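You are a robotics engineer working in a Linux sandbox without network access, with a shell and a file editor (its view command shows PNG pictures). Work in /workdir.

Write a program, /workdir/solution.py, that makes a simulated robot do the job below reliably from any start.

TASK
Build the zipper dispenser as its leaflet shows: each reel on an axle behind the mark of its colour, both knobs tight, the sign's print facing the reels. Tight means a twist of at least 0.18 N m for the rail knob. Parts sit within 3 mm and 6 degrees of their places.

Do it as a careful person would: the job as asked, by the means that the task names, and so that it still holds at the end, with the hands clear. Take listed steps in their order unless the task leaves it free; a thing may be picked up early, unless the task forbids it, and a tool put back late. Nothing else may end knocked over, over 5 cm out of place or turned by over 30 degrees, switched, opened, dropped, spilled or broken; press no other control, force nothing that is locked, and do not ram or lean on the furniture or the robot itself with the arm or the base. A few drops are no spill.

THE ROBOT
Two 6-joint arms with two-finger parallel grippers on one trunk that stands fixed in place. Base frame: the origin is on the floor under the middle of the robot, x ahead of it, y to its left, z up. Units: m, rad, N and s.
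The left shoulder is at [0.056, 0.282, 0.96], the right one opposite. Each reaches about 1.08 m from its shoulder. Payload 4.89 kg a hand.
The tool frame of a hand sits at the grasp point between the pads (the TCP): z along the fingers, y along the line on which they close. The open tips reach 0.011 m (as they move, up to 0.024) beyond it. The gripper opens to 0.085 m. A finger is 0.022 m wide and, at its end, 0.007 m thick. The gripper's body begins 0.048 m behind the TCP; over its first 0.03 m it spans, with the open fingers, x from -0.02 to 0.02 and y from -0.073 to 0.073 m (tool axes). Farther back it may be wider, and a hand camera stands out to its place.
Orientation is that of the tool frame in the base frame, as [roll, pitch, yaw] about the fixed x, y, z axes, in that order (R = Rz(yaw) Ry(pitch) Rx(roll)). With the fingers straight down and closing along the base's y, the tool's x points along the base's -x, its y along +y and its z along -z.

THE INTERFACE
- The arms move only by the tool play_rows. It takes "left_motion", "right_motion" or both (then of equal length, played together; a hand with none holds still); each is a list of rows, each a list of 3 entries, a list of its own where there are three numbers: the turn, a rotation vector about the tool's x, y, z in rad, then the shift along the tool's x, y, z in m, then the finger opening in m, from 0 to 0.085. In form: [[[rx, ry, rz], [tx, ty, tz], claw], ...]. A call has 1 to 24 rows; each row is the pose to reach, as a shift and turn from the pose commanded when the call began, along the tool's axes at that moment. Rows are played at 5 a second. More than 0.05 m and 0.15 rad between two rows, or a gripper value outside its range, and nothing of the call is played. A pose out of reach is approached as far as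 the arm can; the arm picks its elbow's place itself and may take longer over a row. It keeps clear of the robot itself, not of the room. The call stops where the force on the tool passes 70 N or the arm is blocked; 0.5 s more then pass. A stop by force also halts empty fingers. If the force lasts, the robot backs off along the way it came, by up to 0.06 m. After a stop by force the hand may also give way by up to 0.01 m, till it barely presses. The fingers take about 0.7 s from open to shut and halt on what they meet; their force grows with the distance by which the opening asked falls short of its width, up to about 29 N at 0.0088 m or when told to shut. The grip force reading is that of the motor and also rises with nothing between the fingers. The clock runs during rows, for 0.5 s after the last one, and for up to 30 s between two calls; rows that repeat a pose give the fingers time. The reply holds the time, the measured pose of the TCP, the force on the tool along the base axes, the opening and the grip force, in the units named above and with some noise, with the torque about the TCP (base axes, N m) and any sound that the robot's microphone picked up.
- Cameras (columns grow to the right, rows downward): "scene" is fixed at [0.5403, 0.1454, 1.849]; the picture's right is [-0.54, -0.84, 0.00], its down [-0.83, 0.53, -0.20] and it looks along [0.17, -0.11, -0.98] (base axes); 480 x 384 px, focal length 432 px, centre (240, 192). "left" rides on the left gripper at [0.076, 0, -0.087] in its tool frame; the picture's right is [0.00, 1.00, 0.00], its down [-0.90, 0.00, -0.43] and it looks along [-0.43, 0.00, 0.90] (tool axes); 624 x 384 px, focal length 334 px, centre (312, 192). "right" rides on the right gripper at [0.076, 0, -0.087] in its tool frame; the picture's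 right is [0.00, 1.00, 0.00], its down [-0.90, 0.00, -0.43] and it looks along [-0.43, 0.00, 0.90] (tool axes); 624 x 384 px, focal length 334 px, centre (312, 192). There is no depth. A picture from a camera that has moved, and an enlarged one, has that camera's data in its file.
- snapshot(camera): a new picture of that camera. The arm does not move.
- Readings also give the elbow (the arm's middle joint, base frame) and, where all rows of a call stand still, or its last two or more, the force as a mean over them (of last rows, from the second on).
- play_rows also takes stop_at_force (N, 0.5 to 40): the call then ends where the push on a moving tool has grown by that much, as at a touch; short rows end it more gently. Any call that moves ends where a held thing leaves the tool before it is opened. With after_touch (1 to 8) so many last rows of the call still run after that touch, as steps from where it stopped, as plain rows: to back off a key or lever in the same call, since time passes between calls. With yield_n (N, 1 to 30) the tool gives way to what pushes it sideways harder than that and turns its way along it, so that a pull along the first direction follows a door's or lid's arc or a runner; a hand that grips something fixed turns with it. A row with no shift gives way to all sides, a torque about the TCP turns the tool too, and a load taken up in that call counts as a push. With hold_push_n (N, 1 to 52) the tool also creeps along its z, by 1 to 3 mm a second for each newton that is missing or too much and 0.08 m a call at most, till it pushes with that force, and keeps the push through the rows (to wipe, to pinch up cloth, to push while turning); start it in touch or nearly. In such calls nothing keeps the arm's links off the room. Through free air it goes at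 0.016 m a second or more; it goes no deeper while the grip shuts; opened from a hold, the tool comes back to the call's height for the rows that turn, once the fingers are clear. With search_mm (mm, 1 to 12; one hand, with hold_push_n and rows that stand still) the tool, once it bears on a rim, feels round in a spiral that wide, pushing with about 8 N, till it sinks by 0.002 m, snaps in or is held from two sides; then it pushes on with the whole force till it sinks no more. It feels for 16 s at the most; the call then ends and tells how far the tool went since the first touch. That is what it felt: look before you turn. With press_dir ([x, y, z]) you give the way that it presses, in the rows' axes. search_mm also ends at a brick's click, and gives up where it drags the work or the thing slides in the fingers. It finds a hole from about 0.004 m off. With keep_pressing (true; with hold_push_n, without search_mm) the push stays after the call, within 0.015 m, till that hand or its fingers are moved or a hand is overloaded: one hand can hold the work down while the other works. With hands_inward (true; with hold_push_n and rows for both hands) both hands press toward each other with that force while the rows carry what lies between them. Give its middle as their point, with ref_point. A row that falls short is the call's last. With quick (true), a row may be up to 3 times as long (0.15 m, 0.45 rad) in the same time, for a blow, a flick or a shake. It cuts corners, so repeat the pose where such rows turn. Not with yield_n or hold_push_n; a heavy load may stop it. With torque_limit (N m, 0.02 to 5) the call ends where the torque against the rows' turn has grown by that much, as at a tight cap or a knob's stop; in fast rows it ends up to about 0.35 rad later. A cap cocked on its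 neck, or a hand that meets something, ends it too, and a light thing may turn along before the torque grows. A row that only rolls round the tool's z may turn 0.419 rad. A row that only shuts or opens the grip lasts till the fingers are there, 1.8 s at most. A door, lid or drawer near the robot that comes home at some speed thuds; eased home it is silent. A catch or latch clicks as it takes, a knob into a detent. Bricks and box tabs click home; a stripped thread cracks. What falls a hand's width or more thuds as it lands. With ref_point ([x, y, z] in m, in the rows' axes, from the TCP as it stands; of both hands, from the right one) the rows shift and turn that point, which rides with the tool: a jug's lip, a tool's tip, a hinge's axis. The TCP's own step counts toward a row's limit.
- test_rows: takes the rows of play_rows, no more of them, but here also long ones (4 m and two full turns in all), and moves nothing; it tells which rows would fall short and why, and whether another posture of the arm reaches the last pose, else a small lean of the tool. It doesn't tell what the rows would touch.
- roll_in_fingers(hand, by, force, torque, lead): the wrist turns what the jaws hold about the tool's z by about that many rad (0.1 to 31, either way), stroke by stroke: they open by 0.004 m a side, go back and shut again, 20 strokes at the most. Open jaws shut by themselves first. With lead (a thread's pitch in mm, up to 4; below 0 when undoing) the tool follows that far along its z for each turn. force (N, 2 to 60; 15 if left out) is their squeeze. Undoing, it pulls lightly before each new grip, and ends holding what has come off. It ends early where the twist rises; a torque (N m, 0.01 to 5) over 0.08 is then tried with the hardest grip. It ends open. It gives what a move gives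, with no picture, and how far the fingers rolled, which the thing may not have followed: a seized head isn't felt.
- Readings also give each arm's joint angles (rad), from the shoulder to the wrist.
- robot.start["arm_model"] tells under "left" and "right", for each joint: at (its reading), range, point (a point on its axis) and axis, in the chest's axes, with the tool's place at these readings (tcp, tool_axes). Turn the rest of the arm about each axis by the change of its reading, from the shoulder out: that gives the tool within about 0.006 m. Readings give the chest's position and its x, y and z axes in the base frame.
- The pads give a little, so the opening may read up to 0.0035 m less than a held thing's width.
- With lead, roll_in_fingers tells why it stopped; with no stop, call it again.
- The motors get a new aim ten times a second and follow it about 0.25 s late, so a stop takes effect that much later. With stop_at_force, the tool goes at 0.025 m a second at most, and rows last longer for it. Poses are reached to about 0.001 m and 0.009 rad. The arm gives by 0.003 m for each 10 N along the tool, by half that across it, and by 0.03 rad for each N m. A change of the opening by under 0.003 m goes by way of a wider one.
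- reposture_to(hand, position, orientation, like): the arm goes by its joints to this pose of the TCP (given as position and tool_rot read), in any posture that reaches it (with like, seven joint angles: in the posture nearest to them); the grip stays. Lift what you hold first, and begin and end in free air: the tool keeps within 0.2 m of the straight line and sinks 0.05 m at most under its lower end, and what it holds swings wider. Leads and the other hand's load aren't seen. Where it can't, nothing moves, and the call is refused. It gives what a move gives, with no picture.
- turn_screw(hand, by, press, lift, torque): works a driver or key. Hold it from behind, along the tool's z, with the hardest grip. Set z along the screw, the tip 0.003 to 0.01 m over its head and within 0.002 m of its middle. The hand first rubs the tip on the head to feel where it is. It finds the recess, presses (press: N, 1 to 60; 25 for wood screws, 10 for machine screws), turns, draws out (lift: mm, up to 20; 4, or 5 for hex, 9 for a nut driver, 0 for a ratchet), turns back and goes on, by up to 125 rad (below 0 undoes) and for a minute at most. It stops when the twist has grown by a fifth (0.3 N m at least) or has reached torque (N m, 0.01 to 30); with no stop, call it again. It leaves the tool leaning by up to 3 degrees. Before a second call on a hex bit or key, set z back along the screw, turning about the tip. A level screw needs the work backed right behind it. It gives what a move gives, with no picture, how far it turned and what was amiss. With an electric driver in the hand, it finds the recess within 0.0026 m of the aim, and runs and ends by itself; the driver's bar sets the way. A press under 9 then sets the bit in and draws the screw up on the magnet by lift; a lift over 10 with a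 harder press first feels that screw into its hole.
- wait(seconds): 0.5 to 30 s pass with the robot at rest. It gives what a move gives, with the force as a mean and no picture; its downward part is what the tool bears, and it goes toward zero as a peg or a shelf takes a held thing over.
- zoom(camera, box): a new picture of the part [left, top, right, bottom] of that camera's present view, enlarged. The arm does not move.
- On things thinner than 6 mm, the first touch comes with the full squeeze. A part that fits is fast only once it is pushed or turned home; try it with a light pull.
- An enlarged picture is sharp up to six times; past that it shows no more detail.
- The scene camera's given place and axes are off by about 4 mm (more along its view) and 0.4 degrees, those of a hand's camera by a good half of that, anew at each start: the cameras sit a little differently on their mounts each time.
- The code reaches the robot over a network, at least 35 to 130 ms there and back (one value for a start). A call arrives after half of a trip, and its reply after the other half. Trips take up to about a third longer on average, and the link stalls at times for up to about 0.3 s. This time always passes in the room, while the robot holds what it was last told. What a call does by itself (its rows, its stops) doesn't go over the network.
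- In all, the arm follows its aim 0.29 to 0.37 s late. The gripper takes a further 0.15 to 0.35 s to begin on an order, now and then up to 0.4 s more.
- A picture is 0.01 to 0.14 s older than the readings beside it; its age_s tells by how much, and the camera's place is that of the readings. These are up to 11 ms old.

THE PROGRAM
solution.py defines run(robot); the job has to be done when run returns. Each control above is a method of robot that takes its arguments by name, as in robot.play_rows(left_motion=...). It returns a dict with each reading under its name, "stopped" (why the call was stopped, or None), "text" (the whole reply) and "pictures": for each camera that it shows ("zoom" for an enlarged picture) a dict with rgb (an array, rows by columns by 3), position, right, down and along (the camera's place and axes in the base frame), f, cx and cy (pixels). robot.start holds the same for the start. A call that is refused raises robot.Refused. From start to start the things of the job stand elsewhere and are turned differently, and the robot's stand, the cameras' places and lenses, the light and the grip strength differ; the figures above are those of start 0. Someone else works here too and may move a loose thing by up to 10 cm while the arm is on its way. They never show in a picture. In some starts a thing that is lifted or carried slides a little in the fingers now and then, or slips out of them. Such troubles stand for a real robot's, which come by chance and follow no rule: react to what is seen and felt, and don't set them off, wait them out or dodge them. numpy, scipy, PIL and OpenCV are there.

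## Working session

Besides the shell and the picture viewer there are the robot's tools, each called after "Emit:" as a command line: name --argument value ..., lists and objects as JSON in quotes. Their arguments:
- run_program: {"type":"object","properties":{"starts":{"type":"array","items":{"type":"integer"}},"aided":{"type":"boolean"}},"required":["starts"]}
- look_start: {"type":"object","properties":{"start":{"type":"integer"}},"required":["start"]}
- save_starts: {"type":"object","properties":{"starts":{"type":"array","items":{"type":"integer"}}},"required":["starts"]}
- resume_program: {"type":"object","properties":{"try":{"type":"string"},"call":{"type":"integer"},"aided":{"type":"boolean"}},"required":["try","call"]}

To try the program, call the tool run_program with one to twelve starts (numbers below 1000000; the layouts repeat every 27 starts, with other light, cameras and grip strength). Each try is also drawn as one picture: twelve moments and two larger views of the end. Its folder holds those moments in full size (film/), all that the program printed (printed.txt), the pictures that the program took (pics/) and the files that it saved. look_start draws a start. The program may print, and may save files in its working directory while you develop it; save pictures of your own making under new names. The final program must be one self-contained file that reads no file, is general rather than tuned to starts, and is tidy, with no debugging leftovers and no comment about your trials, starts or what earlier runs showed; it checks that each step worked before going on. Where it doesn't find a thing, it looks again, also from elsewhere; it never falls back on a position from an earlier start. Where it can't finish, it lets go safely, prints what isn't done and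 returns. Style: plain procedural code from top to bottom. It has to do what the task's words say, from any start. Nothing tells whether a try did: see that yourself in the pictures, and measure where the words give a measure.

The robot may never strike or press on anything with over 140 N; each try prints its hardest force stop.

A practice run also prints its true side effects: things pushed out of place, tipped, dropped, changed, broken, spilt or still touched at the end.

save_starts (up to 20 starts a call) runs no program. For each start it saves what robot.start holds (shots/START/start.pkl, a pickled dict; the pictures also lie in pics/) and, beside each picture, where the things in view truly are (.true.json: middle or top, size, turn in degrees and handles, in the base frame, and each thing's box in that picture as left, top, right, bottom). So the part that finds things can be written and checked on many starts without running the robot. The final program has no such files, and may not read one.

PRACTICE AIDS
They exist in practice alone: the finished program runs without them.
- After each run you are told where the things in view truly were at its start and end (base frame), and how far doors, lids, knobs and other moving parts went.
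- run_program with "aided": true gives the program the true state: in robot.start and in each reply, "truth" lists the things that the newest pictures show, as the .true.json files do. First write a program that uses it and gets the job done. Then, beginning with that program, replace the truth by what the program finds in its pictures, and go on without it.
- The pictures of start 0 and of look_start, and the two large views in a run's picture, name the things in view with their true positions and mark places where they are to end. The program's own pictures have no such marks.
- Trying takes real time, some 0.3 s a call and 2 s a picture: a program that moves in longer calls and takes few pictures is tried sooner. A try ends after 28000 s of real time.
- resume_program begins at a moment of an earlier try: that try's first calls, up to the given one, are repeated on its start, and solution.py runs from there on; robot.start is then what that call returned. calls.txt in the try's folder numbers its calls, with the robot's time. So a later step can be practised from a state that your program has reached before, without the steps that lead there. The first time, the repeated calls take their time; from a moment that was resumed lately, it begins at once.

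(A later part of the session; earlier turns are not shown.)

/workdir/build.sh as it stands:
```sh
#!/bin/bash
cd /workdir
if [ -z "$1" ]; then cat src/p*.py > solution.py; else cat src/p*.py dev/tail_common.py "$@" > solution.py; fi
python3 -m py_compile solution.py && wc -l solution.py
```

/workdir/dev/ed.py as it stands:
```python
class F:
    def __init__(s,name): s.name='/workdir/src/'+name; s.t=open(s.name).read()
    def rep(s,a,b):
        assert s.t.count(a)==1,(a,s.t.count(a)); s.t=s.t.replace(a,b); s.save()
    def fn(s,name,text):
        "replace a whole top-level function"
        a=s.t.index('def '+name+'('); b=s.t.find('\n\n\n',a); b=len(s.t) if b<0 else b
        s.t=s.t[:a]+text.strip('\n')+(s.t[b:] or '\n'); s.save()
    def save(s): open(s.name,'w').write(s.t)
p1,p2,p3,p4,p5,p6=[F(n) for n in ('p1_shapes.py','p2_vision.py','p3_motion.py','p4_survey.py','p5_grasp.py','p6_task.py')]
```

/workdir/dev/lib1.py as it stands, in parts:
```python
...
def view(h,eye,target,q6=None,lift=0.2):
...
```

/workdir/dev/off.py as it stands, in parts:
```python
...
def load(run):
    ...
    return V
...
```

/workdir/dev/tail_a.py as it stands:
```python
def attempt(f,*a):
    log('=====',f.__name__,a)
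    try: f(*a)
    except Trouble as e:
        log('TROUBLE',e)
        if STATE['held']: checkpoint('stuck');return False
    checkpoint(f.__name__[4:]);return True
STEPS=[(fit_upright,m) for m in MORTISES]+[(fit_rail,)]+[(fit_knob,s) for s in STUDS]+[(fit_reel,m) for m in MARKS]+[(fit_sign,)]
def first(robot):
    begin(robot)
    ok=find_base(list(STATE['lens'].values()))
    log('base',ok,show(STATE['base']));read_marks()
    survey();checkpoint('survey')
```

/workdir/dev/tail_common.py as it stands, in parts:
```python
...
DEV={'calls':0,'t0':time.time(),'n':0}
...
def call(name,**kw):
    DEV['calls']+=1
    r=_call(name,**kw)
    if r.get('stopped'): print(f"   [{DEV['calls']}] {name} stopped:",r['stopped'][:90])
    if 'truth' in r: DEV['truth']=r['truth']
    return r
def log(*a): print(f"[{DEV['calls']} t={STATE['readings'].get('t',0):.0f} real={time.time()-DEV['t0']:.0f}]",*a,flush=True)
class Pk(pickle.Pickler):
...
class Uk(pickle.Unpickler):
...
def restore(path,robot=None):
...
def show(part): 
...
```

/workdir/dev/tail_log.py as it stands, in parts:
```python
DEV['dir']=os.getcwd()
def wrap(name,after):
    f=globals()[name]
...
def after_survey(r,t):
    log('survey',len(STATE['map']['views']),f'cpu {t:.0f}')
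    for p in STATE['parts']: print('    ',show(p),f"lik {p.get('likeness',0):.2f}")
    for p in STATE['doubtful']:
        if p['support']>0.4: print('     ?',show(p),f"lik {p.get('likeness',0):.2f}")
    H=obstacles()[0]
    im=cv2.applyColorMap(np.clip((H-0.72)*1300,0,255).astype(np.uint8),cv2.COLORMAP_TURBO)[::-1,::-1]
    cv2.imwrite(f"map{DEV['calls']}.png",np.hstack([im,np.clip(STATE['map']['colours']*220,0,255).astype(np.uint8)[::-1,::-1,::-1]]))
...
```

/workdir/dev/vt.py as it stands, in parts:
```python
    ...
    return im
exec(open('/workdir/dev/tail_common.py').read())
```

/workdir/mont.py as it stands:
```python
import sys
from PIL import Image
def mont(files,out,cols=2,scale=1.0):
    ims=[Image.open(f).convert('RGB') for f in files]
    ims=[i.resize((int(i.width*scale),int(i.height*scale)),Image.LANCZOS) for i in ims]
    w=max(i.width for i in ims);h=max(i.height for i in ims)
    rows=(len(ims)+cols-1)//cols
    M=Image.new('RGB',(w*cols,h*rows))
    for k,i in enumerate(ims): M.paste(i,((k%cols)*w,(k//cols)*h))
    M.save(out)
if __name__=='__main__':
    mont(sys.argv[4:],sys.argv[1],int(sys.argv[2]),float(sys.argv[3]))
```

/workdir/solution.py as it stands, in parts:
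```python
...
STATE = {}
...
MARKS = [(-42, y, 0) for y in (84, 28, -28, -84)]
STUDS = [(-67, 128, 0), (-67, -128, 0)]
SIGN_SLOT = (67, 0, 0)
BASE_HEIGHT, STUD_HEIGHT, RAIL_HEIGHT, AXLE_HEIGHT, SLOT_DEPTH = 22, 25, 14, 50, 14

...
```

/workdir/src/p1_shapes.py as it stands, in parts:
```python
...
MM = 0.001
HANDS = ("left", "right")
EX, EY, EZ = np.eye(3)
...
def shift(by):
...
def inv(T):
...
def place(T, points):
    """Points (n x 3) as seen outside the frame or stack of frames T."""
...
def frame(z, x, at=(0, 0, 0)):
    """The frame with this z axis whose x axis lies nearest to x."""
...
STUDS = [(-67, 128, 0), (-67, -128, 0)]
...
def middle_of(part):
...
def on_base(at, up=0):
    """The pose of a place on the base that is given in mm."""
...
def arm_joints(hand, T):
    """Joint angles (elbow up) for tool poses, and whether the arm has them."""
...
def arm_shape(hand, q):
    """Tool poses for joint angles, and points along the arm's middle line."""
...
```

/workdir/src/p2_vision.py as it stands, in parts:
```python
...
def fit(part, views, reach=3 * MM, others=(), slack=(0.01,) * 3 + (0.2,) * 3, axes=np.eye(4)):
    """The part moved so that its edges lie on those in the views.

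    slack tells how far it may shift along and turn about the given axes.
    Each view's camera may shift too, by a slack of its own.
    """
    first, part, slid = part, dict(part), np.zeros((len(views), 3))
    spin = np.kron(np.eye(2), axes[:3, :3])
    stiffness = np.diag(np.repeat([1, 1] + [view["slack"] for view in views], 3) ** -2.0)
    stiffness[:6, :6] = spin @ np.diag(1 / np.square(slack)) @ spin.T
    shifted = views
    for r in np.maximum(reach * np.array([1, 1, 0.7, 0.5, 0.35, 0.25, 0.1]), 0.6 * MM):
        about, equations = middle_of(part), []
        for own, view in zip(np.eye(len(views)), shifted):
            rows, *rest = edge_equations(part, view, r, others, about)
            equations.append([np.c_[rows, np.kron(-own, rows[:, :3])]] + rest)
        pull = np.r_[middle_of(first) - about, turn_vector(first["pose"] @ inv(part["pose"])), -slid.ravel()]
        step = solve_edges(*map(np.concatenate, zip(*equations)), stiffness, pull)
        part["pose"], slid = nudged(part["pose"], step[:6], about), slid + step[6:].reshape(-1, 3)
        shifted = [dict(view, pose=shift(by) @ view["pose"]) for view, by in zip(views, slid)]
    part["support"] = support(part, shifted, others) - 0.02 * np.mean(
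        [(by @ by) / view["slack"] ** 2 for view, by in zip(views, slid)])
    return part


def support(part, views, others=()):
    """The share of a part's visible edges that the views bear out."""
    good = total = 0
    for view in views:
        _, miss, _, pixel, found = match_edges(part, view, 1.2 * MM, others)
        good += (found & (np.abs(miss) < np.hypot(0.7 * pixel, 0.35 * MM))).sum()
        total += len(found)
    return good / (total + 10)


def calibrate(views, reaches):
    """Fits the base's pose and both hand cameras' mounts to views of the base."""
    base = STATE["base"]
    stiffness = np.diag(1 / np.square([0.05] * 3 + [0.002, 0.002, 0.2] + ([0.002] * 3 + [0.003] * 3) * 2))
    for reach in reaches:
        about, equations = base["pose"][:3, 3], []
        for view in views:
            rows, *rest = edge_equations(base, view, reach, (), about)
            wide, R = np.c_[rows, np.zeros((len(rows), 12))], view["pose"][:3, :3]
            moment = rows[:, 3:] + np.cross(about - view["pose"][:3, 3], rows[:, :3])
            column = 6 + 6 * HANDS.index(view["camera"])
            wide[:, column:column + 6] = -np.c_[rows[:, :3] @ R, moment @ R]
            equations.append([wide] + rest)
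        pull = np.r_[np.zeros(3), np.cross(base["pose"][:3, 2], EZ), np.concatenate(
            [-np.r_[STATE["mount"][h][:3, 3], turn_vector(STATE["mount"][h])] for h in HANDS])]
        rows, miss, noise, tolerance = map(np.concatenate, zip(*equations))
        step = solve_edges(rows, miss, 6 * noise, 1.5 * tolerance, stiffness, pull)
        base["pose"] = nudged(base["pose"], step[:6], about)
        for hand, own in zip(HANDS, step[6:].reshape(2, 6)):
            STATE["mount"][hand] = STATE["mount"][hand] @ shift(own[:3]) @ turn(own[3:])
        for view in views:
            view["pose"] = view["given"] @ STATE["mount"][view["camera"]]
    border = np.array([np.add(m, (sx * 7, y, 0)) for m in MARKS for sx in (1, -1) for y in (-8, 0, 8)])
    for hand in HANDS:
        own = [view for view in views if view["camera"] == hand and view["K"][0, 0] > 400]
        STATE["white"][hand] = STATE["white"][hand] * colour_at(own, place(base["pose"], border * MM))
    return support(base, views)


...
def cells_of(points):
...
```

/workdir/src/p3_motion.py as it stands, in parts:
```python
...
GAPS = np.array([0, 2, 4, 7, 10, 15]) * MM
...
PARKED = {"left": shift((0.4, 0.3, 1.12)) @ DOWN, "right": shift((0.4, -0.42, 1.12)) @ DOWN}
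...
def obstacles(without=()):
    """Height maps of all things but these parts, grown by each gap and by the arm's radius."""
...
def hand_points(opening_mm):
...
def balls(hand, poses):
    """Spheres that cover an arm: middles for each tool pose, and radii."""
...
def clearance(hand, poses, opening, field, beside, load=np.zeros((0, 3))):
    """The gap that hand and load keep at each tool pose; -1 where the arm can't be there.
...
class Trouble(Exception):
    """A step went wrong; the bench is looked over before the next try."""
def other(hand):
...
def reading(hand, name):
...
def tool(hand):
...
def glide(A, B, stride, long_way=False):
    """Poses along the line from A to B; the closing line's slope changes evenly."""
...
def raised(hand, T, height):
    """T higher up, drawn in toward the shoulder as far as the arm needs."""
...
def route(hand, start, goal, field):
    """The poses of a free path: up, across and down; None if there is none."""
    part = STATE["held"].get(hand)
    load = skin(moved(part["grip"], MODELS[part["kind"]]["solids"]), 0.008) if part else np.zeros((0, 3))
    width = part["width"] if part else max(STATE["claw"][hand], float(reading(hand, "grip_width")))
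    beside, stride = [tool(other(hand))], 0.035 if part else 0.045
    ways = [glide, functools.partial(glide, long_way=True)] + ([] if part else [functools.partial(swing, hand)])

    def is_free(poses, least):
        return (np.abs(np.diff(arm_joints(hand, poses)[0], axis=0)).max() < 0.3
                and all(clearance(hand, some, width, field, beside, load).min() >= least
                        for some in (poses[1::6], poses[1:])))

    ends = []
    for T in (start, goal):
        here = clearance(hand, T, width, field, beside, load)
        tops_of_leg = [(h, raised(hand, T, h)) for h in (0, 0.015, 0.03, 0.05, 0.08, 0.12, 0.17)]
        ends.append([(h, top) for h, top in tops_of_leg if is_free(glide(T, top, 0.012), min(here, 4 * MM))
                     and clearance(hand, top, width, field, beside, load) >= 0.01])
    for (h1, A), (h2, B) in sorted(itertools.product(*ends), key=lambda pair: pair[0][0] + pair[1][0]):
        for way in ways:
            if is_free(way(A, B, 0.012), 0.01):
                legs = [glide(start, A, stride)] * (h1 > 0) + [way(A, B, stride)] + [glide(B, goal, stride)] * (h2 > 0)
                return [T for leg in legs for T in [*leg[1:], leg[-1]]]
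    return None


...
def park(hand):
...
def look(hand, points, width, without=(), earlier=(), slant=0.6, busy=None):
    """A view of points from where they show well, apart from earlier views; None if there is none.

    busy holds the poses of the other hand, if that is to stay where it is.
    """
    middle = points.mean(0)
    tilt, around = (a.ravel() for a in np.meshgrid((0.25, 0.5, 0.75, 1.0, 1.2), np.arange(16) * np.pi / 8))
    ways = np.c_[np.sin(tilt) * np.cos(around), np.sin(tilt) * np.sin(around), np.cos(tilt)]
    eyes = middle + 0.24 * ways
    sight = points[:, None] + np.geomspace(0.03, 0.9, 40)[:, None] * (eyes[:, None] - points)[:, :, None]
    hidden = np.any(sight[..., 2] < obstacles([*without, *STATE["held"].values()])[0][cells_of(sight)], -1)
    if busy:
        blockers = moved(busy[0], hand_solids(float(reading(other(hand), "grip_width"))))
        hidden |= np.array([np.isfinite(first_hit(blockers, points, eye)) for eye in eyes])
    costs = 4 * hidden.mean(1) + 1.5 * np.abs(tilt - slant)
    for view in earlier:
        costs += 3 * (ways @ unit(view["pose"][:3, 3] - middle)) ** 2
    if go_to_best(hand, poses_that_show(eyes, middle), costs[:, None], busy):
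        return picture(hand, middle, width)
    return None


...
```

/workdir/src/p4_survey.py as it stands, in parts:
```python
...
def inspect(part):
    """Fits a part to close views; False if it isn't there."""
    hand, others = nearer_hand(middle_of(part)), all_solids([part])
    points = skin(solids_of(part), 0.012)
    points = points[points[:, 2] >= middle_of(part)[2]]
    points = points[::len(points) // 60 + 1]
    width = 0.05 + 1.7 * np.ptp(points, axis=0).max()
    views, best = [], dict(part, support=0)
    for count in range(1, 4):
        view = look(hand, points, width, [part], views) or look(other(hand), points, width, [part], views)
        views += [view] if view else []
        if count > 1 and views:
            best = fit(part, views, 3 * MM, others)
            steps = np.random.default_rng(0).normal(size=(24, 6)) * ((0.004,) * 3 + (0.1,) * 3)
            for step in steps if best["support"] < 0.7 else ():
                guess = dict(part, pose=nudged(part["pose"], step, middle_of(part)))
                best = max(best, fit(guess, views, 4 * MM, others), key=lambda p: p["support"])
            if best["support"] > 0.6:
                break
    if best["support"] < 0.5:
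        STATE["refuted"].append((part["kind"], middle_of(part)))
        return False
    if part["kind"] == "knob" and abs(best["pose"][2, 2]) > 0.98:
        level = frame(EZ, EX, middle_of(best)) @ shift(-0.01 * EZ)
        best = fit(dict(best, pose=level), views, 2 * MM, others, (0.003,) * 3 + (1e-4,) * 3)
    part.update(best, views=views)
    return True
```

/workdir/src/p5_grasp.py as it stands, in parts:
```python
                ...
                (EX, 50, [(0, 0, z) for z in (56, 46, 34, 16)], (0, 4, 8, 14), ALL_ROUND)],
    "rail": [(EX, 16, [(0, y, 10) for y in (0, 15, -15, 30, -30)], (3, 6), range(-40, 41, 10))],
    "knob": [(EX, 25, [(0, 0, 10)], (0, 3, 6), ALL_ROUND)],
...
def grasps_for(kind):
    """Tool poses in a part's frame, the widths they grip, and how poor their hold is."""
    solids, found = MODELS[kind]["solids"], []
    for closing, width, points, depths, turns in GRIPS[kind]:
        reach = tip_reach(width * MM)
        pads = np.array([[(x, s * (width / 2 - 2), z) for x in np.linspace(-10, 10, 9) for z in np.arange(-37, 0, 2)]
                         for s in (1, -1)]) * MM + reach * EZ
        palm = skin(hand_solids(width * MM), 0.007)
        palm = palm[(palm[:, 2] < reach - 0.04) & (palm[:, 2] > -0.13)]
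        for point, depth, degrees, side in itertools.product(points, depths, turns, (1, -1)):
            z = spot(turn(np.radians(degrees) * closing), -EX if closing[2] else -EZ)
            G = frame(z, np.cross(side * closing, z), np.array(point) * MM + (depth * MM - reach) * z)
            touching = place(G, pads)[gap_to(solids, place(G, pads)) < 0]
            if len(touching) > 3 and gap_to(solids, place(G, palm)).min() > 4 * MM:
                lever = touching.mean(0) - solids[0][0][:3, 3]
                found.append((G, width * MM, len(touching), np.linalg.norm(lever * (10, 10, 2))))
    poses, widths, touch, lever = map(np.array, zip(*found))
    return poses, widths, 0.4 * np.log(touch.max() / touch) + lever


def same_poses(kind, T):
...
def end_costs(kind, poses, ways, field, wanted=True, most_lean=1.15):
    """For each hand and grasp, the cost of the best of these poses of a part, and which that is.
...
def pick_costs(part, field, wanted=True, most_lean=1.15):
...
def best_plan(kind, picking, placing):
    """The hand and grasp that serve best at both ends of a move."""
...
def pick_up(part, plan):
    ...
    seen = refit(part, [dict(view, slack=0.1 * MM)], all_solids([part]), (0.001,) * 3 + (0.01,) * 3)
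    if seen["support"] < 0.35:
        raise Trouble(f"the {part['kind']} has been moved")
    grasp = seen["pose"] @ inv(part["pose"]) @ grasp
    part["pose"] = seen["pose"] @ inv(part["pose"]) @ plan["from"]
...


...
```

View /workdir/start0/pics/000_scene.png

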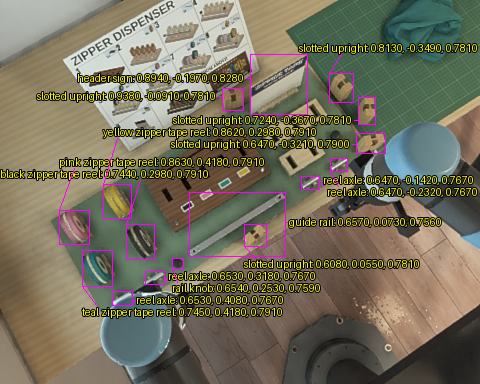

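```bash
cd /workdir && cat > /tmp/e.py <<'EOF'
exec(open('/workdir/dev/ed.py').read())
p1.rep("STUDS = [(-67, 128, 0), (-67, -128, 0)]","STUDS = [(-65, 128, 0), (-65, -128, 0)]")
p1.rep("BASE_HEIGHT, STUD_HEIGHT, RAIL_HEIGHT, AXLE_HEIGHT, SLOT_DEPTH = 22, 25, 14, 50, 14","BASE_HEIGHT, STUD_HEIGHT, RAIL_HEIGHT, AXLE_HEIGHT, SLOT_DEPTH = 22, 24, 14, 50, 14")
t=open('/workdir/dev/tail_common.py').read()
t=t.replace("""if r.get('stopped'): print(f"   [{DEV['calls']}] {name} stopped:",r['stopped'][:90])""","""if r.get('stopped'): log(f"    {name} stopped:",r['stopped'][:110])""")
t=t.replace("""def log(*a): print(f"[{DEV['calls']} t={STATE['readings'].get('t',0):.0f} real={time.time()-DEV['t0']:.0f}]",*a,flush=True)""",
"""def log(*a): print(f"[{DEV['calls']} t={STATE['readings'].get('t',0):.0f} real={time.time()-DEV['t0']:.0f}]",*a,flush=True,file=DEV.get('logfile',sys.stdout))""")
open('/workdir/dev/tail_common.py','w').write(t)
t=open('/workdir/dev/tail_log.py').read()
t=t.replace("DEV['dir']=os.getcwd()\n","DEV['dir']=os.getcwd();DEV['logfile']=open('log.txt','a')\n").replace("print('    ',show(p)","log('    ',show(p)").replace("print('     ?',show(p)","log('     ?',show(p)")
open('/workdir/dev/tail_log.py','w').write(t)
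EOF
python3 /tmp/e.py; ls runs/014_start2/ck* runs/014_start9/ck* runs/014_start0/ck* runs/014_start1/ck* runs/014_start5/ck*; tail -25 runs/014_start2/printed.txt | cut -c1-220; grep -n "dir" runs/014_start2/solution.py | head
```

```text
runs/014_start0/ck_167_survey.pkl
runs/014_start0/ck_195_upright.pkl
runs/014_start0/ck_224_upright.pkl
runs/014_start0/ck_251_upright.pkl
runs/014_start0/ck_280_upright.pkl
runs/014_start0/ck_284_upright.pkl
runs/014_start0/ck_322_stuck.pkl
runs/014_start1/ck_163_survey.pkl
runs/014_start1/ck_194_upright.pkl
runs/014_start1/ck_222_upright.pkl
runs/014_start1/ck_252_upright.pkl
runs/014_start1/ck_281_upright.pkl
runs/014_start1/ck_286_upright.pkl
runs/014_start1/ck_325_stuck.pkl
runs/014_start2/ck_167_survey.pkl
runs/014_start2/ck_197_upright.pkl
runs/014_start2/ck_225_upright.pkl
runs/014_start2/ck_253_upright.pkl
runs/014_start2/ck_258_upright.pkl
runs/014_start2/ck_266_upright.pkl
runs/014_start2/ck_316_stuck.pkl
runs/014_start5/ck_167_survey.pkl
runs/014_start5/ck_197_upright.pkl
runs/014_start5/ck_224_upright.pkl
runs/014_start5/ck_252_upright.pkl
runs/014_start5/ck_281_upright.pkl
runs/014_start5/ck_300_upright.pkl
runs/014_start5/ck_350_stuck.pkl
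runs/014_start9/ck_167_survey.pkl
runs/014_start9/ck_197_upright.pkl
runs/014_start9/ck_201_upright.pkl
runs/014_start9/ck_228_upright.pkl
runs/014_start9/ck_255_upright.pkl
runs/014_start9/ck_303_upright.pkl
runs/014_start9/ck_342_stuck.pkl
[258 t=489 real=716] checkpoint upright
[258 t=489 real=716] ===== fit_upright ((11, -112, 0),)
[262 t=500 real=724] inspect True upright [ 955.8 -197.   776.9] tilt 0.1 yaw 103.5 sup 0.78 cpu 0.5
[262 t=500 real=724] plan right cost 2.00 w 50  z pick [ 25.1   6.1 -96.6] z place [ -0.   25.9 -96.6] tcp in part [ 0.   3.5 69. ] to [813.7 -40.2 771.6]
[266 t=509 real=731]  refit pick_up upright sup 0.00 moved [0. 0. 0.] [-0.  0. -0.]
[266 t=509 real=731] TROUBLE the upright has been moved
[266 t=509 real=731] checkpoint upright
[266 t=509 real=731] ===== fit_rail ()
[271 t=520 real=739] inspect True rail [635.   71.2 759.2] tilt 0.9 yaw 177.9 sup 0.91 cpu 0.5
[271 t=520 real=739] plan right cost 0.92 w 16  z pick [   1.5   -0.  -100. ] z place [  -0.    0. -100.] tcp in part [-0. 30. 32.] to [735.8  71.8 771.7]
[275 t=533 real=747]  refit pick_up rail sup 0.78 moved [-0.4  0.   0.4] [-0.1  0.   0.1]
[280 t=542 real=755]  refit check_grip rail sup 0.83 moved [ 0.   0.  -1.7] [ 0.  -1.2  0. ]
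[280 t=542 real=755]  picked, width 16.0 force [ 0.8  0.2 -1. ]
[282 t=545 real=757]  refit check_grip rail sup 0.82 moved [ 0.  -0.1 -0.3] [-0.   0.7 -0. ]
[290 t=562 real=775]  refit line_up rail sup 0.76 moved [-0.4 -0.1  1.5] [-0.1  0.4 -0. ] r 0.87 [-0.1 -0.7 -0.3] l 0.78 [ 0.1  0.5 -1.1] l 0.86 [-0.9 -1.   0.3]
   [293] play_rows stopped: stopped in row 9 (right hand): the force on the tool changed by as much as was asked; the 
[293 t=567 real=779]   push left 23.8 [-0.4  0.3  0.2] [-80.   0.   0.]
[301 t=591 real=803]  refit line_up rail sup 0.76 moved [0.1 0.1 0.3] [ 0.1  0.1 -0. ] r 0.93 [ 0.1 -0.4 -0.4] l 0.81 [ 0.3  0.2 -0.3] l 0.83 [-1.1 -0.7  0.4]
   [304] play_rows stopped: stopped in row 15 (right hand): the force on the tool changed by as much as was asked; the
[304 t=597 real=809]   push left 14.7 [-0.2 -0.4 -0.1] [-10. -10.  30.]
[312 t=621 real=850]  refit line_up rail sup 0.56 moved [ 6.  -0.1  3.8] [-0.2  6.8 -0. ] r 0.86 [-0.   0.7 -0.5] l 0.62 [-3.2 -3.2 -2.2] l 0.80 [-1.1  0.6  0.4]
   [315] play_rows stopped: stopped in row 10 (right hand): the force on the tool changed by as much as was asked; the
[315 t=629 real=859]   push left 22.2 [-1.5  0.3  0.8] [220. -10.  20.]
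[316 t=631 real=861] TROUBLE the rail doesn't go in
[316 t=631 real=861] checkpoint stuck
155:# An edge sample is a row: point, direction, the two face normals, rounding.
414:    """The points and directions of a part's edges that a view should show."""
1790:                DEV['n']+=1;o['file']=f"{DEV['dir']}/v{DEV['calls']}_{DEV['n']}.pkl"
1821:DEV['dir']=os.getcwd()
```

```bash
cd /workdir && grep -n "get out of" -B6 runs/014_start2/printed.txt runs/014_start9/printed.txt | cut -c1-200; cat > /tmp/t.py <<'EOF'
exec(open('/workdir/dev/vt.py').read())
for ck in ('runs/014_start2/ck_258_upright.pkl','runs/014_start9/ck_201_upright.pkl'):
    restore(ck)
    for h in HANDS:
        print(h,tool(h)[:3,3],tool(h)[:3,2],arm_joints(h,tool(h)),reading(h,'joint angles'),STATE['claw'][h])
    field=obstacles()
    for h in HANDS:
        print(h,'clear',clearance(h,tool(h),STATE['claw'][h],field,[tool(other(h))]),'parked',clearance(h,PARKED[h],STATE['claw'][h],field,[tool(other(h))]))
        r=route(h,tool(h),PARKED[h],field);print(r and len(r))
EOF
python3 /tmp/t.py
```

```text
runs/014_start2/printed.txt-54-[249 t=474 real=705]   push left 0.6 [-1.3 -1.   9.8] [ 20. 200.  20.]
runs/014_start2/printed.txt-55-[253 t=479 real=709]  refit confirm upright sup 0.76 moved [-0.1 -0.3  0. ] [0.1 0.1 0.3] l 0.93 [-0.4  0.2 -0.4] r 0.92 [ 0.1 -0.4 -0.1]
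runs/014_start2/printed.txt-56-[253 t=479 real=709] checkpoint upright
runs/014_start2/printed.txt-57-[253 t=479 real=709] ===== fit_upright ((11, -56, 0),)
runs/014_start2/printed.txt-58-[258 t=489 real=715] inspect True upright [ 955.7 -197.1  776.7] tilt 0.1 yaw 103.4 sup 0.74 cpu 0.5
runs/014_start2/printed.txt-59-[258 t=489 real=715] plan right cost 2.00 w 50  z pick [ 25.1   5.9 -96.6] z place [ -0.   25.9 -96.6] tcp in part [ 0.   3.5 69. ] to [813.7  15.8 771.6]
runs/014_start2/printed.txt:60:[258 t=489 real=716] TROUBLE the left arm can't get out of the way
--
runs/014_start9/printed.txt-32-[193 t=334 real=584]   push left 0.4 [-0.3  0.5 10.5] [-30. 200.   0.]
runs/014_start9/printed.txt-33-[197 t=339 real=590]  refit confirm upright sup 0.71 moved [-0.5  0.3  0. ] [-0.   0.3 -0.1] l 0.88 [-0.5  0.3  0.4] r 0.90 [-1.2  0.7 -0.7]
runs/014_start9/printed.txt-34-[197 t=339 real=590] checkpoint upright
runs/014_start9/printed.txt-35-[197 t=339 real=590] ===== fit_upright ((11, 56, 0),)
runs/014_start9/printed.txt-36-[201 t=348 real=597] inspect True upright [ 802.3 -196.7  787.7] tilt 0.2 yaw -179.6 sup 0.77 cpu 0.6
runs/014_start9/printed.txt-37-[201 t=348 real=598] plan right cost 0.61 w 50  z pick [ -0.7  49.8 -86.7] z place [  0.   50.  -86.6] tcp in part [ 0.   3.7 52.4] to [813.8 129.2 770.3]
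runs/014_start9/printed.txt:38:[201 t=348 real=598] TROUBLE the left arm can't get out of the way
left [0.8 0.2 0.9] [ 0.4 -0.6 -0.7] (array([-0. ,  0.6,  1.7,  2.9,  0.9, -0.1]), np.True_) [-0.   0.6  0.   1.7  2.9  0.9 -0.1] 0.063
right [ 0.9 -0.1  0.9] [ 0.5 -0.7 -0.6] (array([ 0.4,  1.1,  0.8,  2.2,  2.5, -2.4]), np.True_) [ 0.4  1.1  0.   0.8  2.2  2.5 -2.4] 0.063
left clear -1.0 parked 0.015
None
right clear -1.0 parked 0.015
29
left [0.8 0.2 0.9] [ 0.3  0.  -1. ] (array([0.2, 0.7, 1.5, 2.4, 1.6, 0.1]), np.True_) [0.2 0.7 0.  1.5 2.4 1.6 0.1] 0.037
right [ 0.8 -0.1  0.9] [ 0.2 -0.7 -0.7] (array([ 0.5,  0.8,  1.1,  1.8,  2.3, -2.7]), np.True_) [ 0.5  0.8  0.   1.1  1.8  2.3 -2.7] 0
left clear -1.0 parked 0.015
None
right clear -1.0 parked 0.015
35
```

```bash
cd /workdir && cat > /tmp/e.py <<'EOF'
exec(open('/workdir/dev/ed.py').read())
p3.fn('clearance','''
def arms_apart(hand, poses, beside):
    """The distance between the arms, for each pose of one hand and all these poses of the other."""
    (ours, radii), (theirs, _) = balls(hand, poses), balls(other(hand), np.array(beside))
    apart = np.linalg.norm(ours[..., None, None, :] - theirs, axis=-1) - radii[:, None, None] - radii
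    return apart.min((-1, -2, -3))


def clearance(hand, poses, opening, field, beside, load=np.zeros((0, 3)), apart=0.015):
    """The gap that hand and load keep at each tool pose; -1 where the arm can't be there.

    beside holds the poses of the other hand.
    """
    flat = poses.reshape(-1, 4, 4)
    q, reached = arm_joints(hand, flat)
    gaps = np.where(reached, GAPS[-1], -1.0)
    points = np.vstack([hand_points(round(opening / MM)), load]).astype(np.float32)
    for chunk in np.array_split(np.nonzero(reached)[0], reached.sum() // 300 + 1):
        links = arm_shape(hand, q[chunk])[1]
        free = np.all(links[..., 2] > field[-1][cells_of(links)], 1) & (arms_apart(hand, flat[chunk], beside) > apart)
        gaps[chunk[~free]] = -1
        cloud = place(flat[chunk[free]].astype(np.float32), points)
        owner, cloud = np.repeat(chunk[free], len(points)), cloud.reshape(-1, 3)
        for level in range(len(GAPS))[::-1]:
            close = cloud[:, 2] < field[level][cells_of(cloud)]
            owner, cloud = owner[close], cloud[close]
            gaps[owner] = GAPS[level - 1] if level else -1
    return gaps.reshape(poses.shape[:-2])
''')
p3.rep('''    ways = [glide, functools.partial(glide, long_way=True)] + ([] if part else [functools.partial(swing, hand)])

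    def is_free(poses, least):
        return (np.abs(np.diff(arm_joints(hand, poses)[0], axis=0)).max() < 0.3
                and all(clearance(hand, some, width, field, beside, load).min() >= least
                        for some in (poses[1::6], poses[1:])))

    ends = []
    for T in (start, goal):
        here = clearance(hand, T, width, field, beside, load)
        tops_of_leg = [(h, raised(hand, T, h)) for h in (0, 0.015, 0.03, 0.05, 0.08, 0.12, 0.17)]
        ends.append([(h, top) for h, top in tops_of_leg if is_free(glide(T, top, 0.012), min(here, 4 * MM))
                     and clearance(hand, top, width, field, beside, load) >= 0.01])
''','''    ways = [glide, functools.partial(glide, long_way=True)] + ([] if part else [functools.partial(swing, hand)])
    gap_at = functools.partial(clearance, hand, opening=width, field=field, beside=beside, load=load,
                               apart=min(0.012, arms_apart(hand, start, beside) - 0.005))

    def is_free(poses, least):
        return (np.abs(np.diff(arm_joints(hand, poses)[0], axis=0)).max() < 0.3
                and all(gap_at(some).min() >= least for some in (poses[1::6], poses[1:])))

    ends = []
    for T in (start, goal):
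        tops_of_leg = [(h, raised(hand, T, h)) for h in (0, 0.015, 0.03, 0.05, 0.08, 0.12, 0.17)]
        ends.append([(h, top) for h, top in tops_of_leg
                     if is_free(glide(T, top, 0.012), min(gap_at(T), 4 * MM)) and gap_at(top) >= 0.01])
''')
p3.rep('''    middle = points.mean(0)
    tilt, around''','''    if not busy and other(hand) not in STATE["held"]:
        park(other(hand))
    middle = points.mean(0)
    tilt, around''')
p2.rep('''    part["support"] = support(part, shifted, others) - 0.02 * np.mean(
        [(by @ by) / view["slack"] ** 2 for view, by in zip(views, slid)])
''','''    part["support"], part["shown"] = support(part, shifted, others)
    part["support"] -= 0.02 * np.mean([(by @ by) / view["slack"] ** 2 for view, by in zip(views, slid)])
''')
p2.rep('''"""The share of a part's visible edges that the views bear out."""''','''"""The share of a part's visible edge samples that the views bear out, and their number."""''')
p2.rep("return good / (total + 10)","return good / (total + 10), total")
p2.rep("return support(base, views)","return support(base, views)[0]")
p5.rep('''    if seen["support"] < 0.35:
        raise Trouble(f"the {part['kind']} has been moved")
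    grasp''','''    if seen["shown"] < 30:
        seen = part
    elif seen["support"] < 0.35:
        raise Trouble(f"the {part['kind']} has been moved")
    grasp''')
p5.rep('''[(0, y, 10) for y in (0, 15, -15, 30, -30)], (3, 6), range''','''[(0, y, 10) for y in (0, 8, -8, 16, -16, 28, -28)], (0, 3, 6), range''')
p5.rep("np.linalg.norm(lever * (10, 10, 2))",'np.linalg.norm(lever * (10, 30 if kind == "rail" else 10, 2))')
p4.rep('''    if part["kind"] == "knob" and abs(best["pose"][2, 2]) > 0.98:
        level = frame(EZ, EX, middle_of(best)) @ shift(-0.01 * EZ)
        best = fit(dict(best, pose=level), views, 2 * MM, others, (0.003,) * 3 + (1e-4,) * 3)
''','''    # A knob's lean and a rail's roll show poorly, so these are taken to stand level.
    if part["kind"] in ("knob", "rail") and abs(best["pose"][2, 2]) > 0.98:
        along = best["pose"][:3, 1] if part["kind"] == "rail" else EY
        level = frame(np.cross(np.cross(along, EZ), along), np.cross(along, EZ), middle_of(best))
        slack = (0.003,) * 3 + ((0.02, 0.005, 0.02) if part["kind"] == "rail" else (1e-4,) * 3)
        best = fit(dict(best, pose=level @ shift(-0.01 * EZ)), views, 2 * MM, others, slack, level)
''')
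t=open('/workdir/dev/tail_a.py').read()
t+='''def resume(robot,paths):
    import glob
    best=None
    for p in paths:
        p=glob.glob('/workdir/runs/'+p+'*.pkl')[0]
        S=Uk(open(p,'rb')).load();r=S['readings']
        d=abs(r['t']-robot.start['t'])/100+sum(np.linalg.norm(np.subtract(r[h+'_position'],robot.start[h+'_position'])) for h in HANDS)
        if best is None or d<best[0]: best=(d,p)
    Uk.memo_.clear()
    restore(best[1],robot);log('resumed',best);return best[1]
'''
t=t.replace("log('TROUBLE',e)","log('TROUBLE',e);print(DEV['calls'],f.__name__,a,'TROUBLE',e)")
open('/workdir/dev/tail_a.py','w').write(t)
EOF
python3 /tmp/e.py; cat > /tmp/t.py <<'EOF'
exec(open('/workdir/dev/vt.py').read())
for ck in ('runs/014_start2/ck_258_upright.pkl','runs/014_start9/ck_201_upright.pkl'):
    restore(ck)
    field=obstacles()
    for h in HANDS:
        r=route(h,tool(h),PARKED[h],field);print(r and len(r))
for ck in ('runs/014_start8/ck_319_rail.pkl','runs/014_start2/ck_266_upright.pkl','runs/014_start0/ck_284_upright.pkl'):
    restore(ck)
    part=[p for p in STATE['parts'] if p['kind']=='rail'][0]
    print(show(part))
    goals, way = same_poses("rail", on_base(np.mean(STUDS, 0))), (STUD_HEIGHT + 6) * MM * EZ
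    field=obstacles([part])
    picking=pick_costs(part,field);placing=end_costs('rail',goals,[way]*2,field)
    plan=best_plan('rail',picking,placing)
    print(picking[0].min(1),placing[0].min(1),plan['cost'],plan['hand'],inv(plan['grip'])[:3,3]*1000,inv(plan['grip'])[:3,2])
EOF
python3 /tmp/t.py
```

```text
13
27
14
28
rail [601.6 -83.5 749.4] tilt 1.5 yaw 3.3 sup 0.89
[0.7 0.7] [0.7 0.7] 2.590372823980094 left [-0. -0. 35.] [-0. -0. -1.]
rail [634.9  69.9 759.2] tilt 4.7 yaw 177.9 sup 0.77
[0.1 0.1] [0.1 0.1] 1.3524146744708347 left [-0.  24.6 33.5] [-0.  -0.3 -0.9]
rail [656.4  72.6 759.2] tilt 1.3 yaw 0.0 sup 0.80
[0.1 0.1] [0.7 0.7] 1.4645625558442015 left [ 0.   8.6 33.5] [-0.  -0.3 -0.9]
```

View /workdir/runs/014_start8/o0319_inspect_rail.jpg

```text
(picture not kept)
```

```bash
cd /workdir && cat > /tmp/e.py <<'EOF'
exec(open('/workdir/dev/ed.py').read())
p3.rep("eyes = middle + 0.24 * ways","eyes = middle + max(0.24, 1.15 * np.ptp(points, axis=0).max()) * ways")
EOF
python3 /tmp/e.py; cat > /tmp/run.py <<'EOF'
def run(robot):
    resume(robot,['014_start8/ck_314','014_start0/ck_284'])
    for s in STEPS[5:]:
        if not attempt(*s): return
EOF
./build.sh dev/tail_log.py dev/tail_a.py /tmp/run.py; sed -n '312,316p' runs/014_start8/calls.txt | cut -c1-200
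```

```text
1897 solution.py
312 585.7 s play_rows
313 585.8 s zoom
314 586.1 s zoom
315 590.1 s play_rows
316 590.2 s zoom
```

Emit:
resume_program --try "014_start8" --call 314 --aided true

```text
start 8: the program ran to its end; ended at 1333 s after 204 calls; force stops 0; side effects: rack axle is still touched; picture: runs/015_start8/film.png
truly, at the start (base frame, m): slotted upright middle [0.891, -0.316, 0.79], turned -90.0 degrees; slotted upright middle [0.747, -0.079, 0.786], turned -89.0 degrees; slotted upright middle [0.753, -0.347, 0.758], turned -90.0 degrees; slotted upright middle [0.658, -0.3, 0.79], turned 175.0 degrees; slotted upright middle [0.717, -0.197, 0.792], turned -90.0 degrees; reel axle middle [0.653, 0.408, 0.767], turned 180.0 degrees; black zipper tape reel middle [0.744, 0.298, 0.791], turned 180.0 degrees; reel axle middle [0.653, 0.318, 0.767], turned 180.0 degrees; pink zipper tape reel middle [0.863, 0.418, 0.791], turned 180.0 degrees; reel axle middle [0.647, -0.142, 0.767], turned 180.0 degrees; teal zipper tape reel middle [0.745, 0.418, 0.791], turned 180.0 degrees; reel axle middle [0.647, -0.232, 0.767], turned 180.0 degrees; yellow zipper tape reel middle [0.862, 0.298, 0.791], turned 180.0 degrees; guide rail middle [0.602, -0.083, 0.747], turned 93.0 degrees; header sign middle [0.894, -0.197, 0.828], turned -90.0 degrees; rail knob middle [0.654, 0.253, 0.759], turned -90.0 degrees
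truly, at the end (base frame, m): slotted upright middle [0.814, 0.017, 0.796], turned -90.0 degrees; slotted upright middle [0.814, 0.129, 0.796], turned -90.0 degrees; slotted upright middle [0.814, -0.039, 0.796], turned -89.0 degrees; slotted upright middle [0.814, 0.073, 0.796], turned -90.0 degrees; slotted upright middle [0.813, 0.185, 0.796], turned -90.0 degrees; reel axle middle [0.651, 0.407, 0.77], turned 144.0 degrees; black zipper tape reel middle [0.814, 0.101, 0.82], turned -180.0 degrees; reel axle middle [0.814, 0.1, 0.821], turned -180.0 degrees; pink zipper tape reel middle [0.863, 0.418, 0.791], turned 180.0 degrees; reel axle middle [0.647, -0.142, 0.767], turned 180.0 degrees; teal zipper tape reel middle [0.745, 0.418, 0.791], turned 180.0 degrees; reel axle middle [0.647, -0.232, 0.767], turned 180.0 degrees; yellow zipper tape reel middle [0.862, 0.298, 0.791], turned 180.0 degrees; guide rail middle [0.738, 0.072, 0.778], turned 90.0 degrees; header sign middle [0.897, -0.197, 0.828], turned -90.0 degrees; rail knob middle [0.738, 0.201, 0.795], turned -153.0 degrees
430 fit_reel ((-42, 84, 0),) TROUBLE a reel is not to be seen
518 fit_reel ((-42, -28, 0),) TROUBLE the axle isn't in the fingers
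```

```bash
cd /workdir && cut -c1-230 runs/015_start8/log.txt
```

```text
[314 t=586 real=417] resumed (np.float64(0.004816227766016639), '/workdir/runs/014_start8/ck_314_upright.pkl')
[314 t=586 real=417] ===== fit_rail ()
[319 t=599 real=430] inspect True rail [601.5 -82.6 749.9] tilt 0.1 yaw 3.3 sup 0.81 cpu 0.9
[319 t=599 real=430] plan left cost 2.59 w 16  z pick [   0.1   -0.2 -100. ] z place [  -0.   -0. -100.] tcp in part [-0. -0. 35.] to [737.4  72.1 771.8]
[323 t=609 real=437]  refit pick_up rail sup 0.87 moved [-0.3 -0.1  0.3] [-0.1 -0.   0. ]
[328 t=619 real=446]  refit check_grip rail sup 0.78 moved [ 0.  -0.3  0.4] [-0.  -0.7 -0. ]
[328 t=619 real=446]  picked, width 15.8 force [-0.4 -0.1 -0.5]
[330 t=622 real=450]  refit check_grip rail sup 0.82 moved [ 0.  -0.1 -0.9] [-0.   0.8 -0.1]
[338 t=641 real=475]  refit line_up rail sup 0.84 moved [-1.6  0.   0.2] [-0.4  0.4 -0. ] l 0.88 [-0.2  0.8 -0.1] r 0.73 [-1.3 -1.   0.9] r 0.86 [ 0.1  0.4 -0.5]
[342 t=650 real=486]     play_rows stopped: stopped in row 4 (left hand): the force on the tool changed by as much as was asked; the commanded pose now li
[342 t=650 real=486]   push left -0.2 [-0.1  0.6  1.6] [ 10. -20.  40.]
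[346 t=655 real=490]  refit confirm rail sup 0.95 moved [-0.  -0.2 -0.4] [ 0.1  2.9 -0.2] l 0.90 [-0.1  0.8 -0.3] r 0.91 [ 0.2 -0.2 -0.1]
[346 t=655 real=490] checkpoint rail
[346 t=655 real=490] ===== fit_knob ((-65, 128, 0),)
[351 t=666 real=500] inspect True knob [654.  251.5 758.9] tilt 0.0 yaw 0.0 sup 0.78 cpu 0.9
[351 t=666 real=501] plan left cost 0.43 w 25  z pick [   0.   -0. -100.] z place [  -0.   -0. -100.] tcp in part [ 0.   0.  31.6] to [737.5 200.1 785.8]
[354 t=672 real=505]  refit pick_up knob sup 0.73 moved [0.5 0.5 0.4] [0. 0. 0.]
[359 t=682 real=516]  refit check_grip knob sup 0.62 moved [-2.4 -0.6  3.8] [-0.3 -0.2  0.1]
[359 t=682 real=516]  picked, width 24.9 force [-0.5  0.4 -0.3]
[361 t=685 real=521]  refit check_grip knob sup 0.64 moved [ 1.1 -0.1 -4.3] [-0.2 -0.1  0.1]
[367 t=696 real=532]  refit line_up knob sup 0.64 moved [ 0.7 -0.2  0.4] [ 0. -0.  0.] l 0.78 [-0.7  0.2 -0.4] r 0.81 [0.7 0.  1.1]
[370 t=702 real=539]     play_rows stopped: stopped in row 11 (left hand): the force on the tool changed by as much as was asked; the commanded pose now l
[370 t=702 real=539]   push left 5.1 [ 0.3  0.2 -0.6] [ 50. -40.  20.]
[371 t=769 real=635] fingers rolled: 18.5
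strokes: 7 [738.2 201.  820.5] [ 0.3 -0.   0.1]
[372 t=834 real=732] fingers rolled: 15.708
strokes: 6 [738.3 201.3 818.5] [ 0.1 -0.   0.1]
[373 t=869 real=788]     roll_in_fingers stopped: the twist at the wrist rose to the torque asked for
[373 t=869 real=788] fingers rolled: 3.543
strokes: 4
stopped: the twist at the wrist rose to the torque asked for [737.9 201.5 817.7] [-0.1 -0.1 -0.1]
[377 t=872 real=791]  refit confirm knob sup 0.73 moved [-0.  -0.1 -0.8] [-0. -0.  0.] l 0.87 [-0.4  0.2 -0.4] r 0.81 [1.  0.2 0.3]
[377 t=872 real=791] checkpoint knob
[377 t=872 real=791] ===== fit_knob ((-65, -128, 0),)
[382 t=884 real=799] inspect True knob [ 715.9 -271.8  758. ] tilt 0.0 yaw 0.0 sup 0.80 cpu 0.9
[382 t=884 real=799] plan right cost 1.90 w 25  z pick [  -0.   -0. -100.] z place [  -0.   -0. -100.] tcp in part [-0.  -0.  34.6] to [737.4 -55.9 785.8]
[386 t=894 real=804]  refit pick_up knob sup 0.69 moved [ 1.2 -0.7  0.5] [-0. -0.  0.]
[391 t=904 real=813]  refit check_grip knob sup 0.62 moved [-0.3 -0.   0.3] [ 0. -0. -0.]
[391 t=904 real=813]  picked, width 25.9 force [-1.2  0.   0.6]
[393 t=907 real=817]  refit check_grip knob sup 0.66 moved [0.2 0.  0.1] [-0. -0.  0.]
[399 t=918 real=828]  refit line_up knob sup 0.71 moved [ 1.2  0.3 -2.4] [ 0.3 -0.2  0.1] r 0.75 [ 0.4 -0.6 -1.5] l 0.17 [0. 0. 0.]
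[402 t=924 real=835]     play_rows stopped: stopped in row 12 (right hand): the force on the tool changed by as much as was asked; the commanded pose now 
[402 t=924 real=835]   push left 4.9 [-0.3  0.3  0.3] [-30.   0. -10.]
[403 t=990 real=936] fingers rolled: 18.326
strokes: 7 [736.8 -55.4 823.7] [-0.2  0.2 -0.2]
[404 t=1054 real=1021] fingers rolled: 15.708
strokes: 6 [737.9 -54.9 823.1] [ 0.3 -0.2  0.2]
[405 t=1090 real=1063]     roll_in_fingers stopped: the twist at the wrist rose to the torque asked for
[405 t=1090 real=1063] fingers rolled: 3.543
strokes: 4
stopped: the twist at the wrist rose to the torque asked for [737.5 -54.9 823.6] [ 0.1  0.1 -0.1]
[409 t=1093 real=1067]  refit confirm knob sup 0.74 moved [ 0.2  0.3 -0.9] [0. 0. 0.] l 0.55 [ 0.4 -0.2  0.3] r 0.86 [ 0.3 -0.6 -0.6]
[409 t=1093 real=1067] checkpoint knob
[409 t=1093 real=1067] ===== fit_reel ((-42, 84, 0),)
[416 t=1109 real=1079] inspect False reel [862.9 413.4 788.8] tilt 73.3 yaw -1.0 sup 0.34 cpu 2.7
[424 t=1131 real=1094] inspect False reel [ 858.9 -614.8  776.4] tilt 31.5 yaw 79.8 sup 0.36 cpu 2.9
[430 t=1145 real=1105] inspect False reel [ 755.4 -356.3  755.5] tilt 4.7 yaw 0.1 sup 0.30 cpu 2.7
[430 t=1145 real=1105] TROUBLE a reel is not to be seen
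[430 t=1145 real=1105] checkpoint reel
[430 t=1145 real=1105] ===== fit_reel ((-42, 28, 0),)
[430 t=1145 real=1105] hues [[21.3 38.5 40.2]
 [33.7 32.7 33.5]
 [45.4 38.9 15.7]] (1, 0, 2)
[435 t=1158 real=1114] inspect True reel [744.1 296.8 791.7] tilt 90.3 yaw 0.0 sup 0.88 cpu 0.8
[439 t=1166 real=1121] inspect True axle [651.6 316.6 767.5] tilt 90.1 yaw 0.3 sup 0.77 cpu 0.7
[439 t=1166 real=1121] plan left cost 0.90 w 12  z pick [ -0.2 -17.3 -98.5] z place [  0.  -16.8 -98.6] tcp in part [  0.  -18.8  31.3] to [744.1 296.8 791.7]
[443 t=1177 real=1130]  refit pick_up axle sup 0.82 moved [ 1.1 -0.2  0.1] [ 0.  -0.  -0.2]
[448 t=1186 real=1141]  refit check_grip axle sup 0.71 moved [-1.3  0.2  1.4] [-0.1  2.   0.4]
[448 t=1186 real=1141]  picked, width 11.299999999999999 force [-0.3  0.2 -0.1]
[450 t=1190 real=1144]  refit check_grip axle sup 0.81 moved [ 0.2 -0.1 -0. ] [-0.  -1.3  0.2]
[455 t=1198 real=1153]  refit line_up axle sup 0.85 moved [-0.1 -0.2 -1.7] [ 0.  -0.8 -0. ] l 0.70 [-0.1 -0.9  0.1] r 0.79 [ 1.5 -0.7  1. ]
[459 t=1209 real=1162]   push left 0.4 [ 0.1  0.2 -0.5] [-10.  30.  10.]
[467 t=1227 real=1182] inspect True reel [744.3 297.1 792.1] tilt 89.8 yaw 0.1 sup 0.86 cpu 0.9
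[471 t=1239 real=1191] pinch 48.9 19.9
[477 t=1251 real=1201] inspect True reel [744.  296.9 791.8] tilt 90.3 yaw -0.0 sup 0.86 cpu 0.6
[477 t=1251 real=1201] plan left cost 0.43 w 26  z pick [   0.     0.6 -100. ] z place [  -0.   -0. -100.] tcp in part [47.5 -0.   0. ] to [813.5 100.1 821.8]
[481 t=1259 real=1207]  refit pick_up reel sup 0.84 moved [ 0.6 -0.4 -0.3] [-0.1 -0.   0.1]
[486 t=1269 real=1221]  refit check_grip reel sup 0.71 moved [-0.2 -0.4 -0.2] [-0.6 -0.2 -0.1]
[486 t=1269 real=1221]  picked, width 26.1 force [ 0.2 -0.3 -0.7]
[488 t=1274 real=1230]  refit check_grip reel sup 0.75 moved [-0.1 -0.1 -0.1] [-0.1  0.   0.1]
[494 t=1284 real=1248]  refit line_up reel sup 0.88 moved [-0.1 -0.1  0.5] [-0.2 -0.2 -0.2] l 0.84 [-0.7 -0.3  0.8] r 0.85 [1.2 0.4 0.7]
[497 t=1292 real=1264]     play_rows stopped: stopped in row 22 (left hand): the force on the tool changed by as much as was asked; the commanded pose now l
[497 t=1292 real=1264]   push left -0.9 [ 0.3 -0.3  0.8] [-20.   0. -40.]
[501 t=1296 real=1270]  refit confirm reel sup 0.91 moved [-1.3  0.7  0. ] [-0.3 -0.8 -0. ] l 0.90 [-0.7  0.3  0.2] r 0.90 [1.2 0.3 0.6]
[501 t=1296 real=1270] checkpoint reel
[501 t=1296 real=1270] ===== fit_reel ((-42, -28, 0),)
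[501 t=1296 real=1270] hues [[21.3 38.5 40.2]
 [45.4 38.9 15.7]] (0, 1)
[507 t=1310 real=1285] inspect True reel [744.6 416.5 791.9] tilt 90.0 yaw 0.0 sup 0.87 cpu 0.8
[511 t=1318 real=1294] inspect True axle [652.2 406.5 767.6] tilt 89.9 yaw -0.0 sup 0.82 cpu 0.6
[511 t=1318 real=1294] plan left cost 0.59 w 12  z pick [ -0.5  17.2 -98.5] z place [ -0.   17.4 -98.5] tcp in part [  0.  -21.3  31.7] to [744.6 416.5 791.9]
[515 t=1326 real=1302]  refit pick_up axle sup 0.84 moved [0.4 0.7 0.2] [-0.3 -0.   0. ]
[518 t=1333 real=1311] TROUBLE the axle isn't in the fingers
[518 t=1333 real=1311] checkpoint stuck
```

View /workdir/runs/015_start8/film.png

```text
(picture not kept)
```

```bash
cd /workdir && ls runs/015_start8/*.jpg | sed 's/.*\///' | tr '\n' ' '; python3 mont.py /tmp/a.png 1 0.8 runs/015_start8/o0416*.jpg runs/015_start8/o0455*.jpg runs/015_start8/o0515*.jpg runs/015_start8/o0448*.jpg; grep -n reel runs/014_start8/printed.txt | head
```

```text
o0319_inspect_rail.jpg o0323_pick_up_rail.jpg o0328_check_grip_rail.jpg o0330_check_grip_rail.jpg o0338_line_up_rail.jpg o0346_confirm_rail.jpg o0351_inspect_knob.jpg o0354_pick_up_knob.jpg o0359_check_grip_knob.jpg o0361_check_grip_knob.jpg o0367_line_up_knob.jpg o0377_confirm_knob.jpg o0382_inspect_knob.jpg o0386_pick_up_knob.jpg o0391_check_grip_knob.jpg o0393_check_grip_knob.jpg o0399_line_up_knob.jpg o0409_confirm_knob.jpg o0416_inspect_reel.jpg o0424_inspect_reel.jpg o0430_inspect_reel.jpg o0435_inspect_reel.jpg o0439_inspect_axle.jpg o0443_pick_up_axle.jpg o0448_check_grip_axle.jpg o0450_check_grip_axle.jpg o0455_line_up_axle.jpg o0467_inspect_reel.jpg o0477_inspect_reel.jpg o0481_pick_up_reel.jpg o0486_check_grip_reel.jpg o0488_check_grip_reel.jpg o0494_line_up_reel.jpg o0501_confirm_reel.jpg o0507_inspect_reel.jpg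 o0511_inspect_axle.jpg o0515_pick_up_axle.jpg 5:     reel [743.5 416.9 789.6] tilt 90.1 yaw -0.3 sup 0.81 lik 0.88
6:     reel [744.  296.9 790.6] tilt 90.1 yaw 0.1 sup 0.73 lik 0.92
7:     reel [861.9 297.  792.6] tilt 90.6 yaw 0.2 sup 0.61 lik 0.94
```

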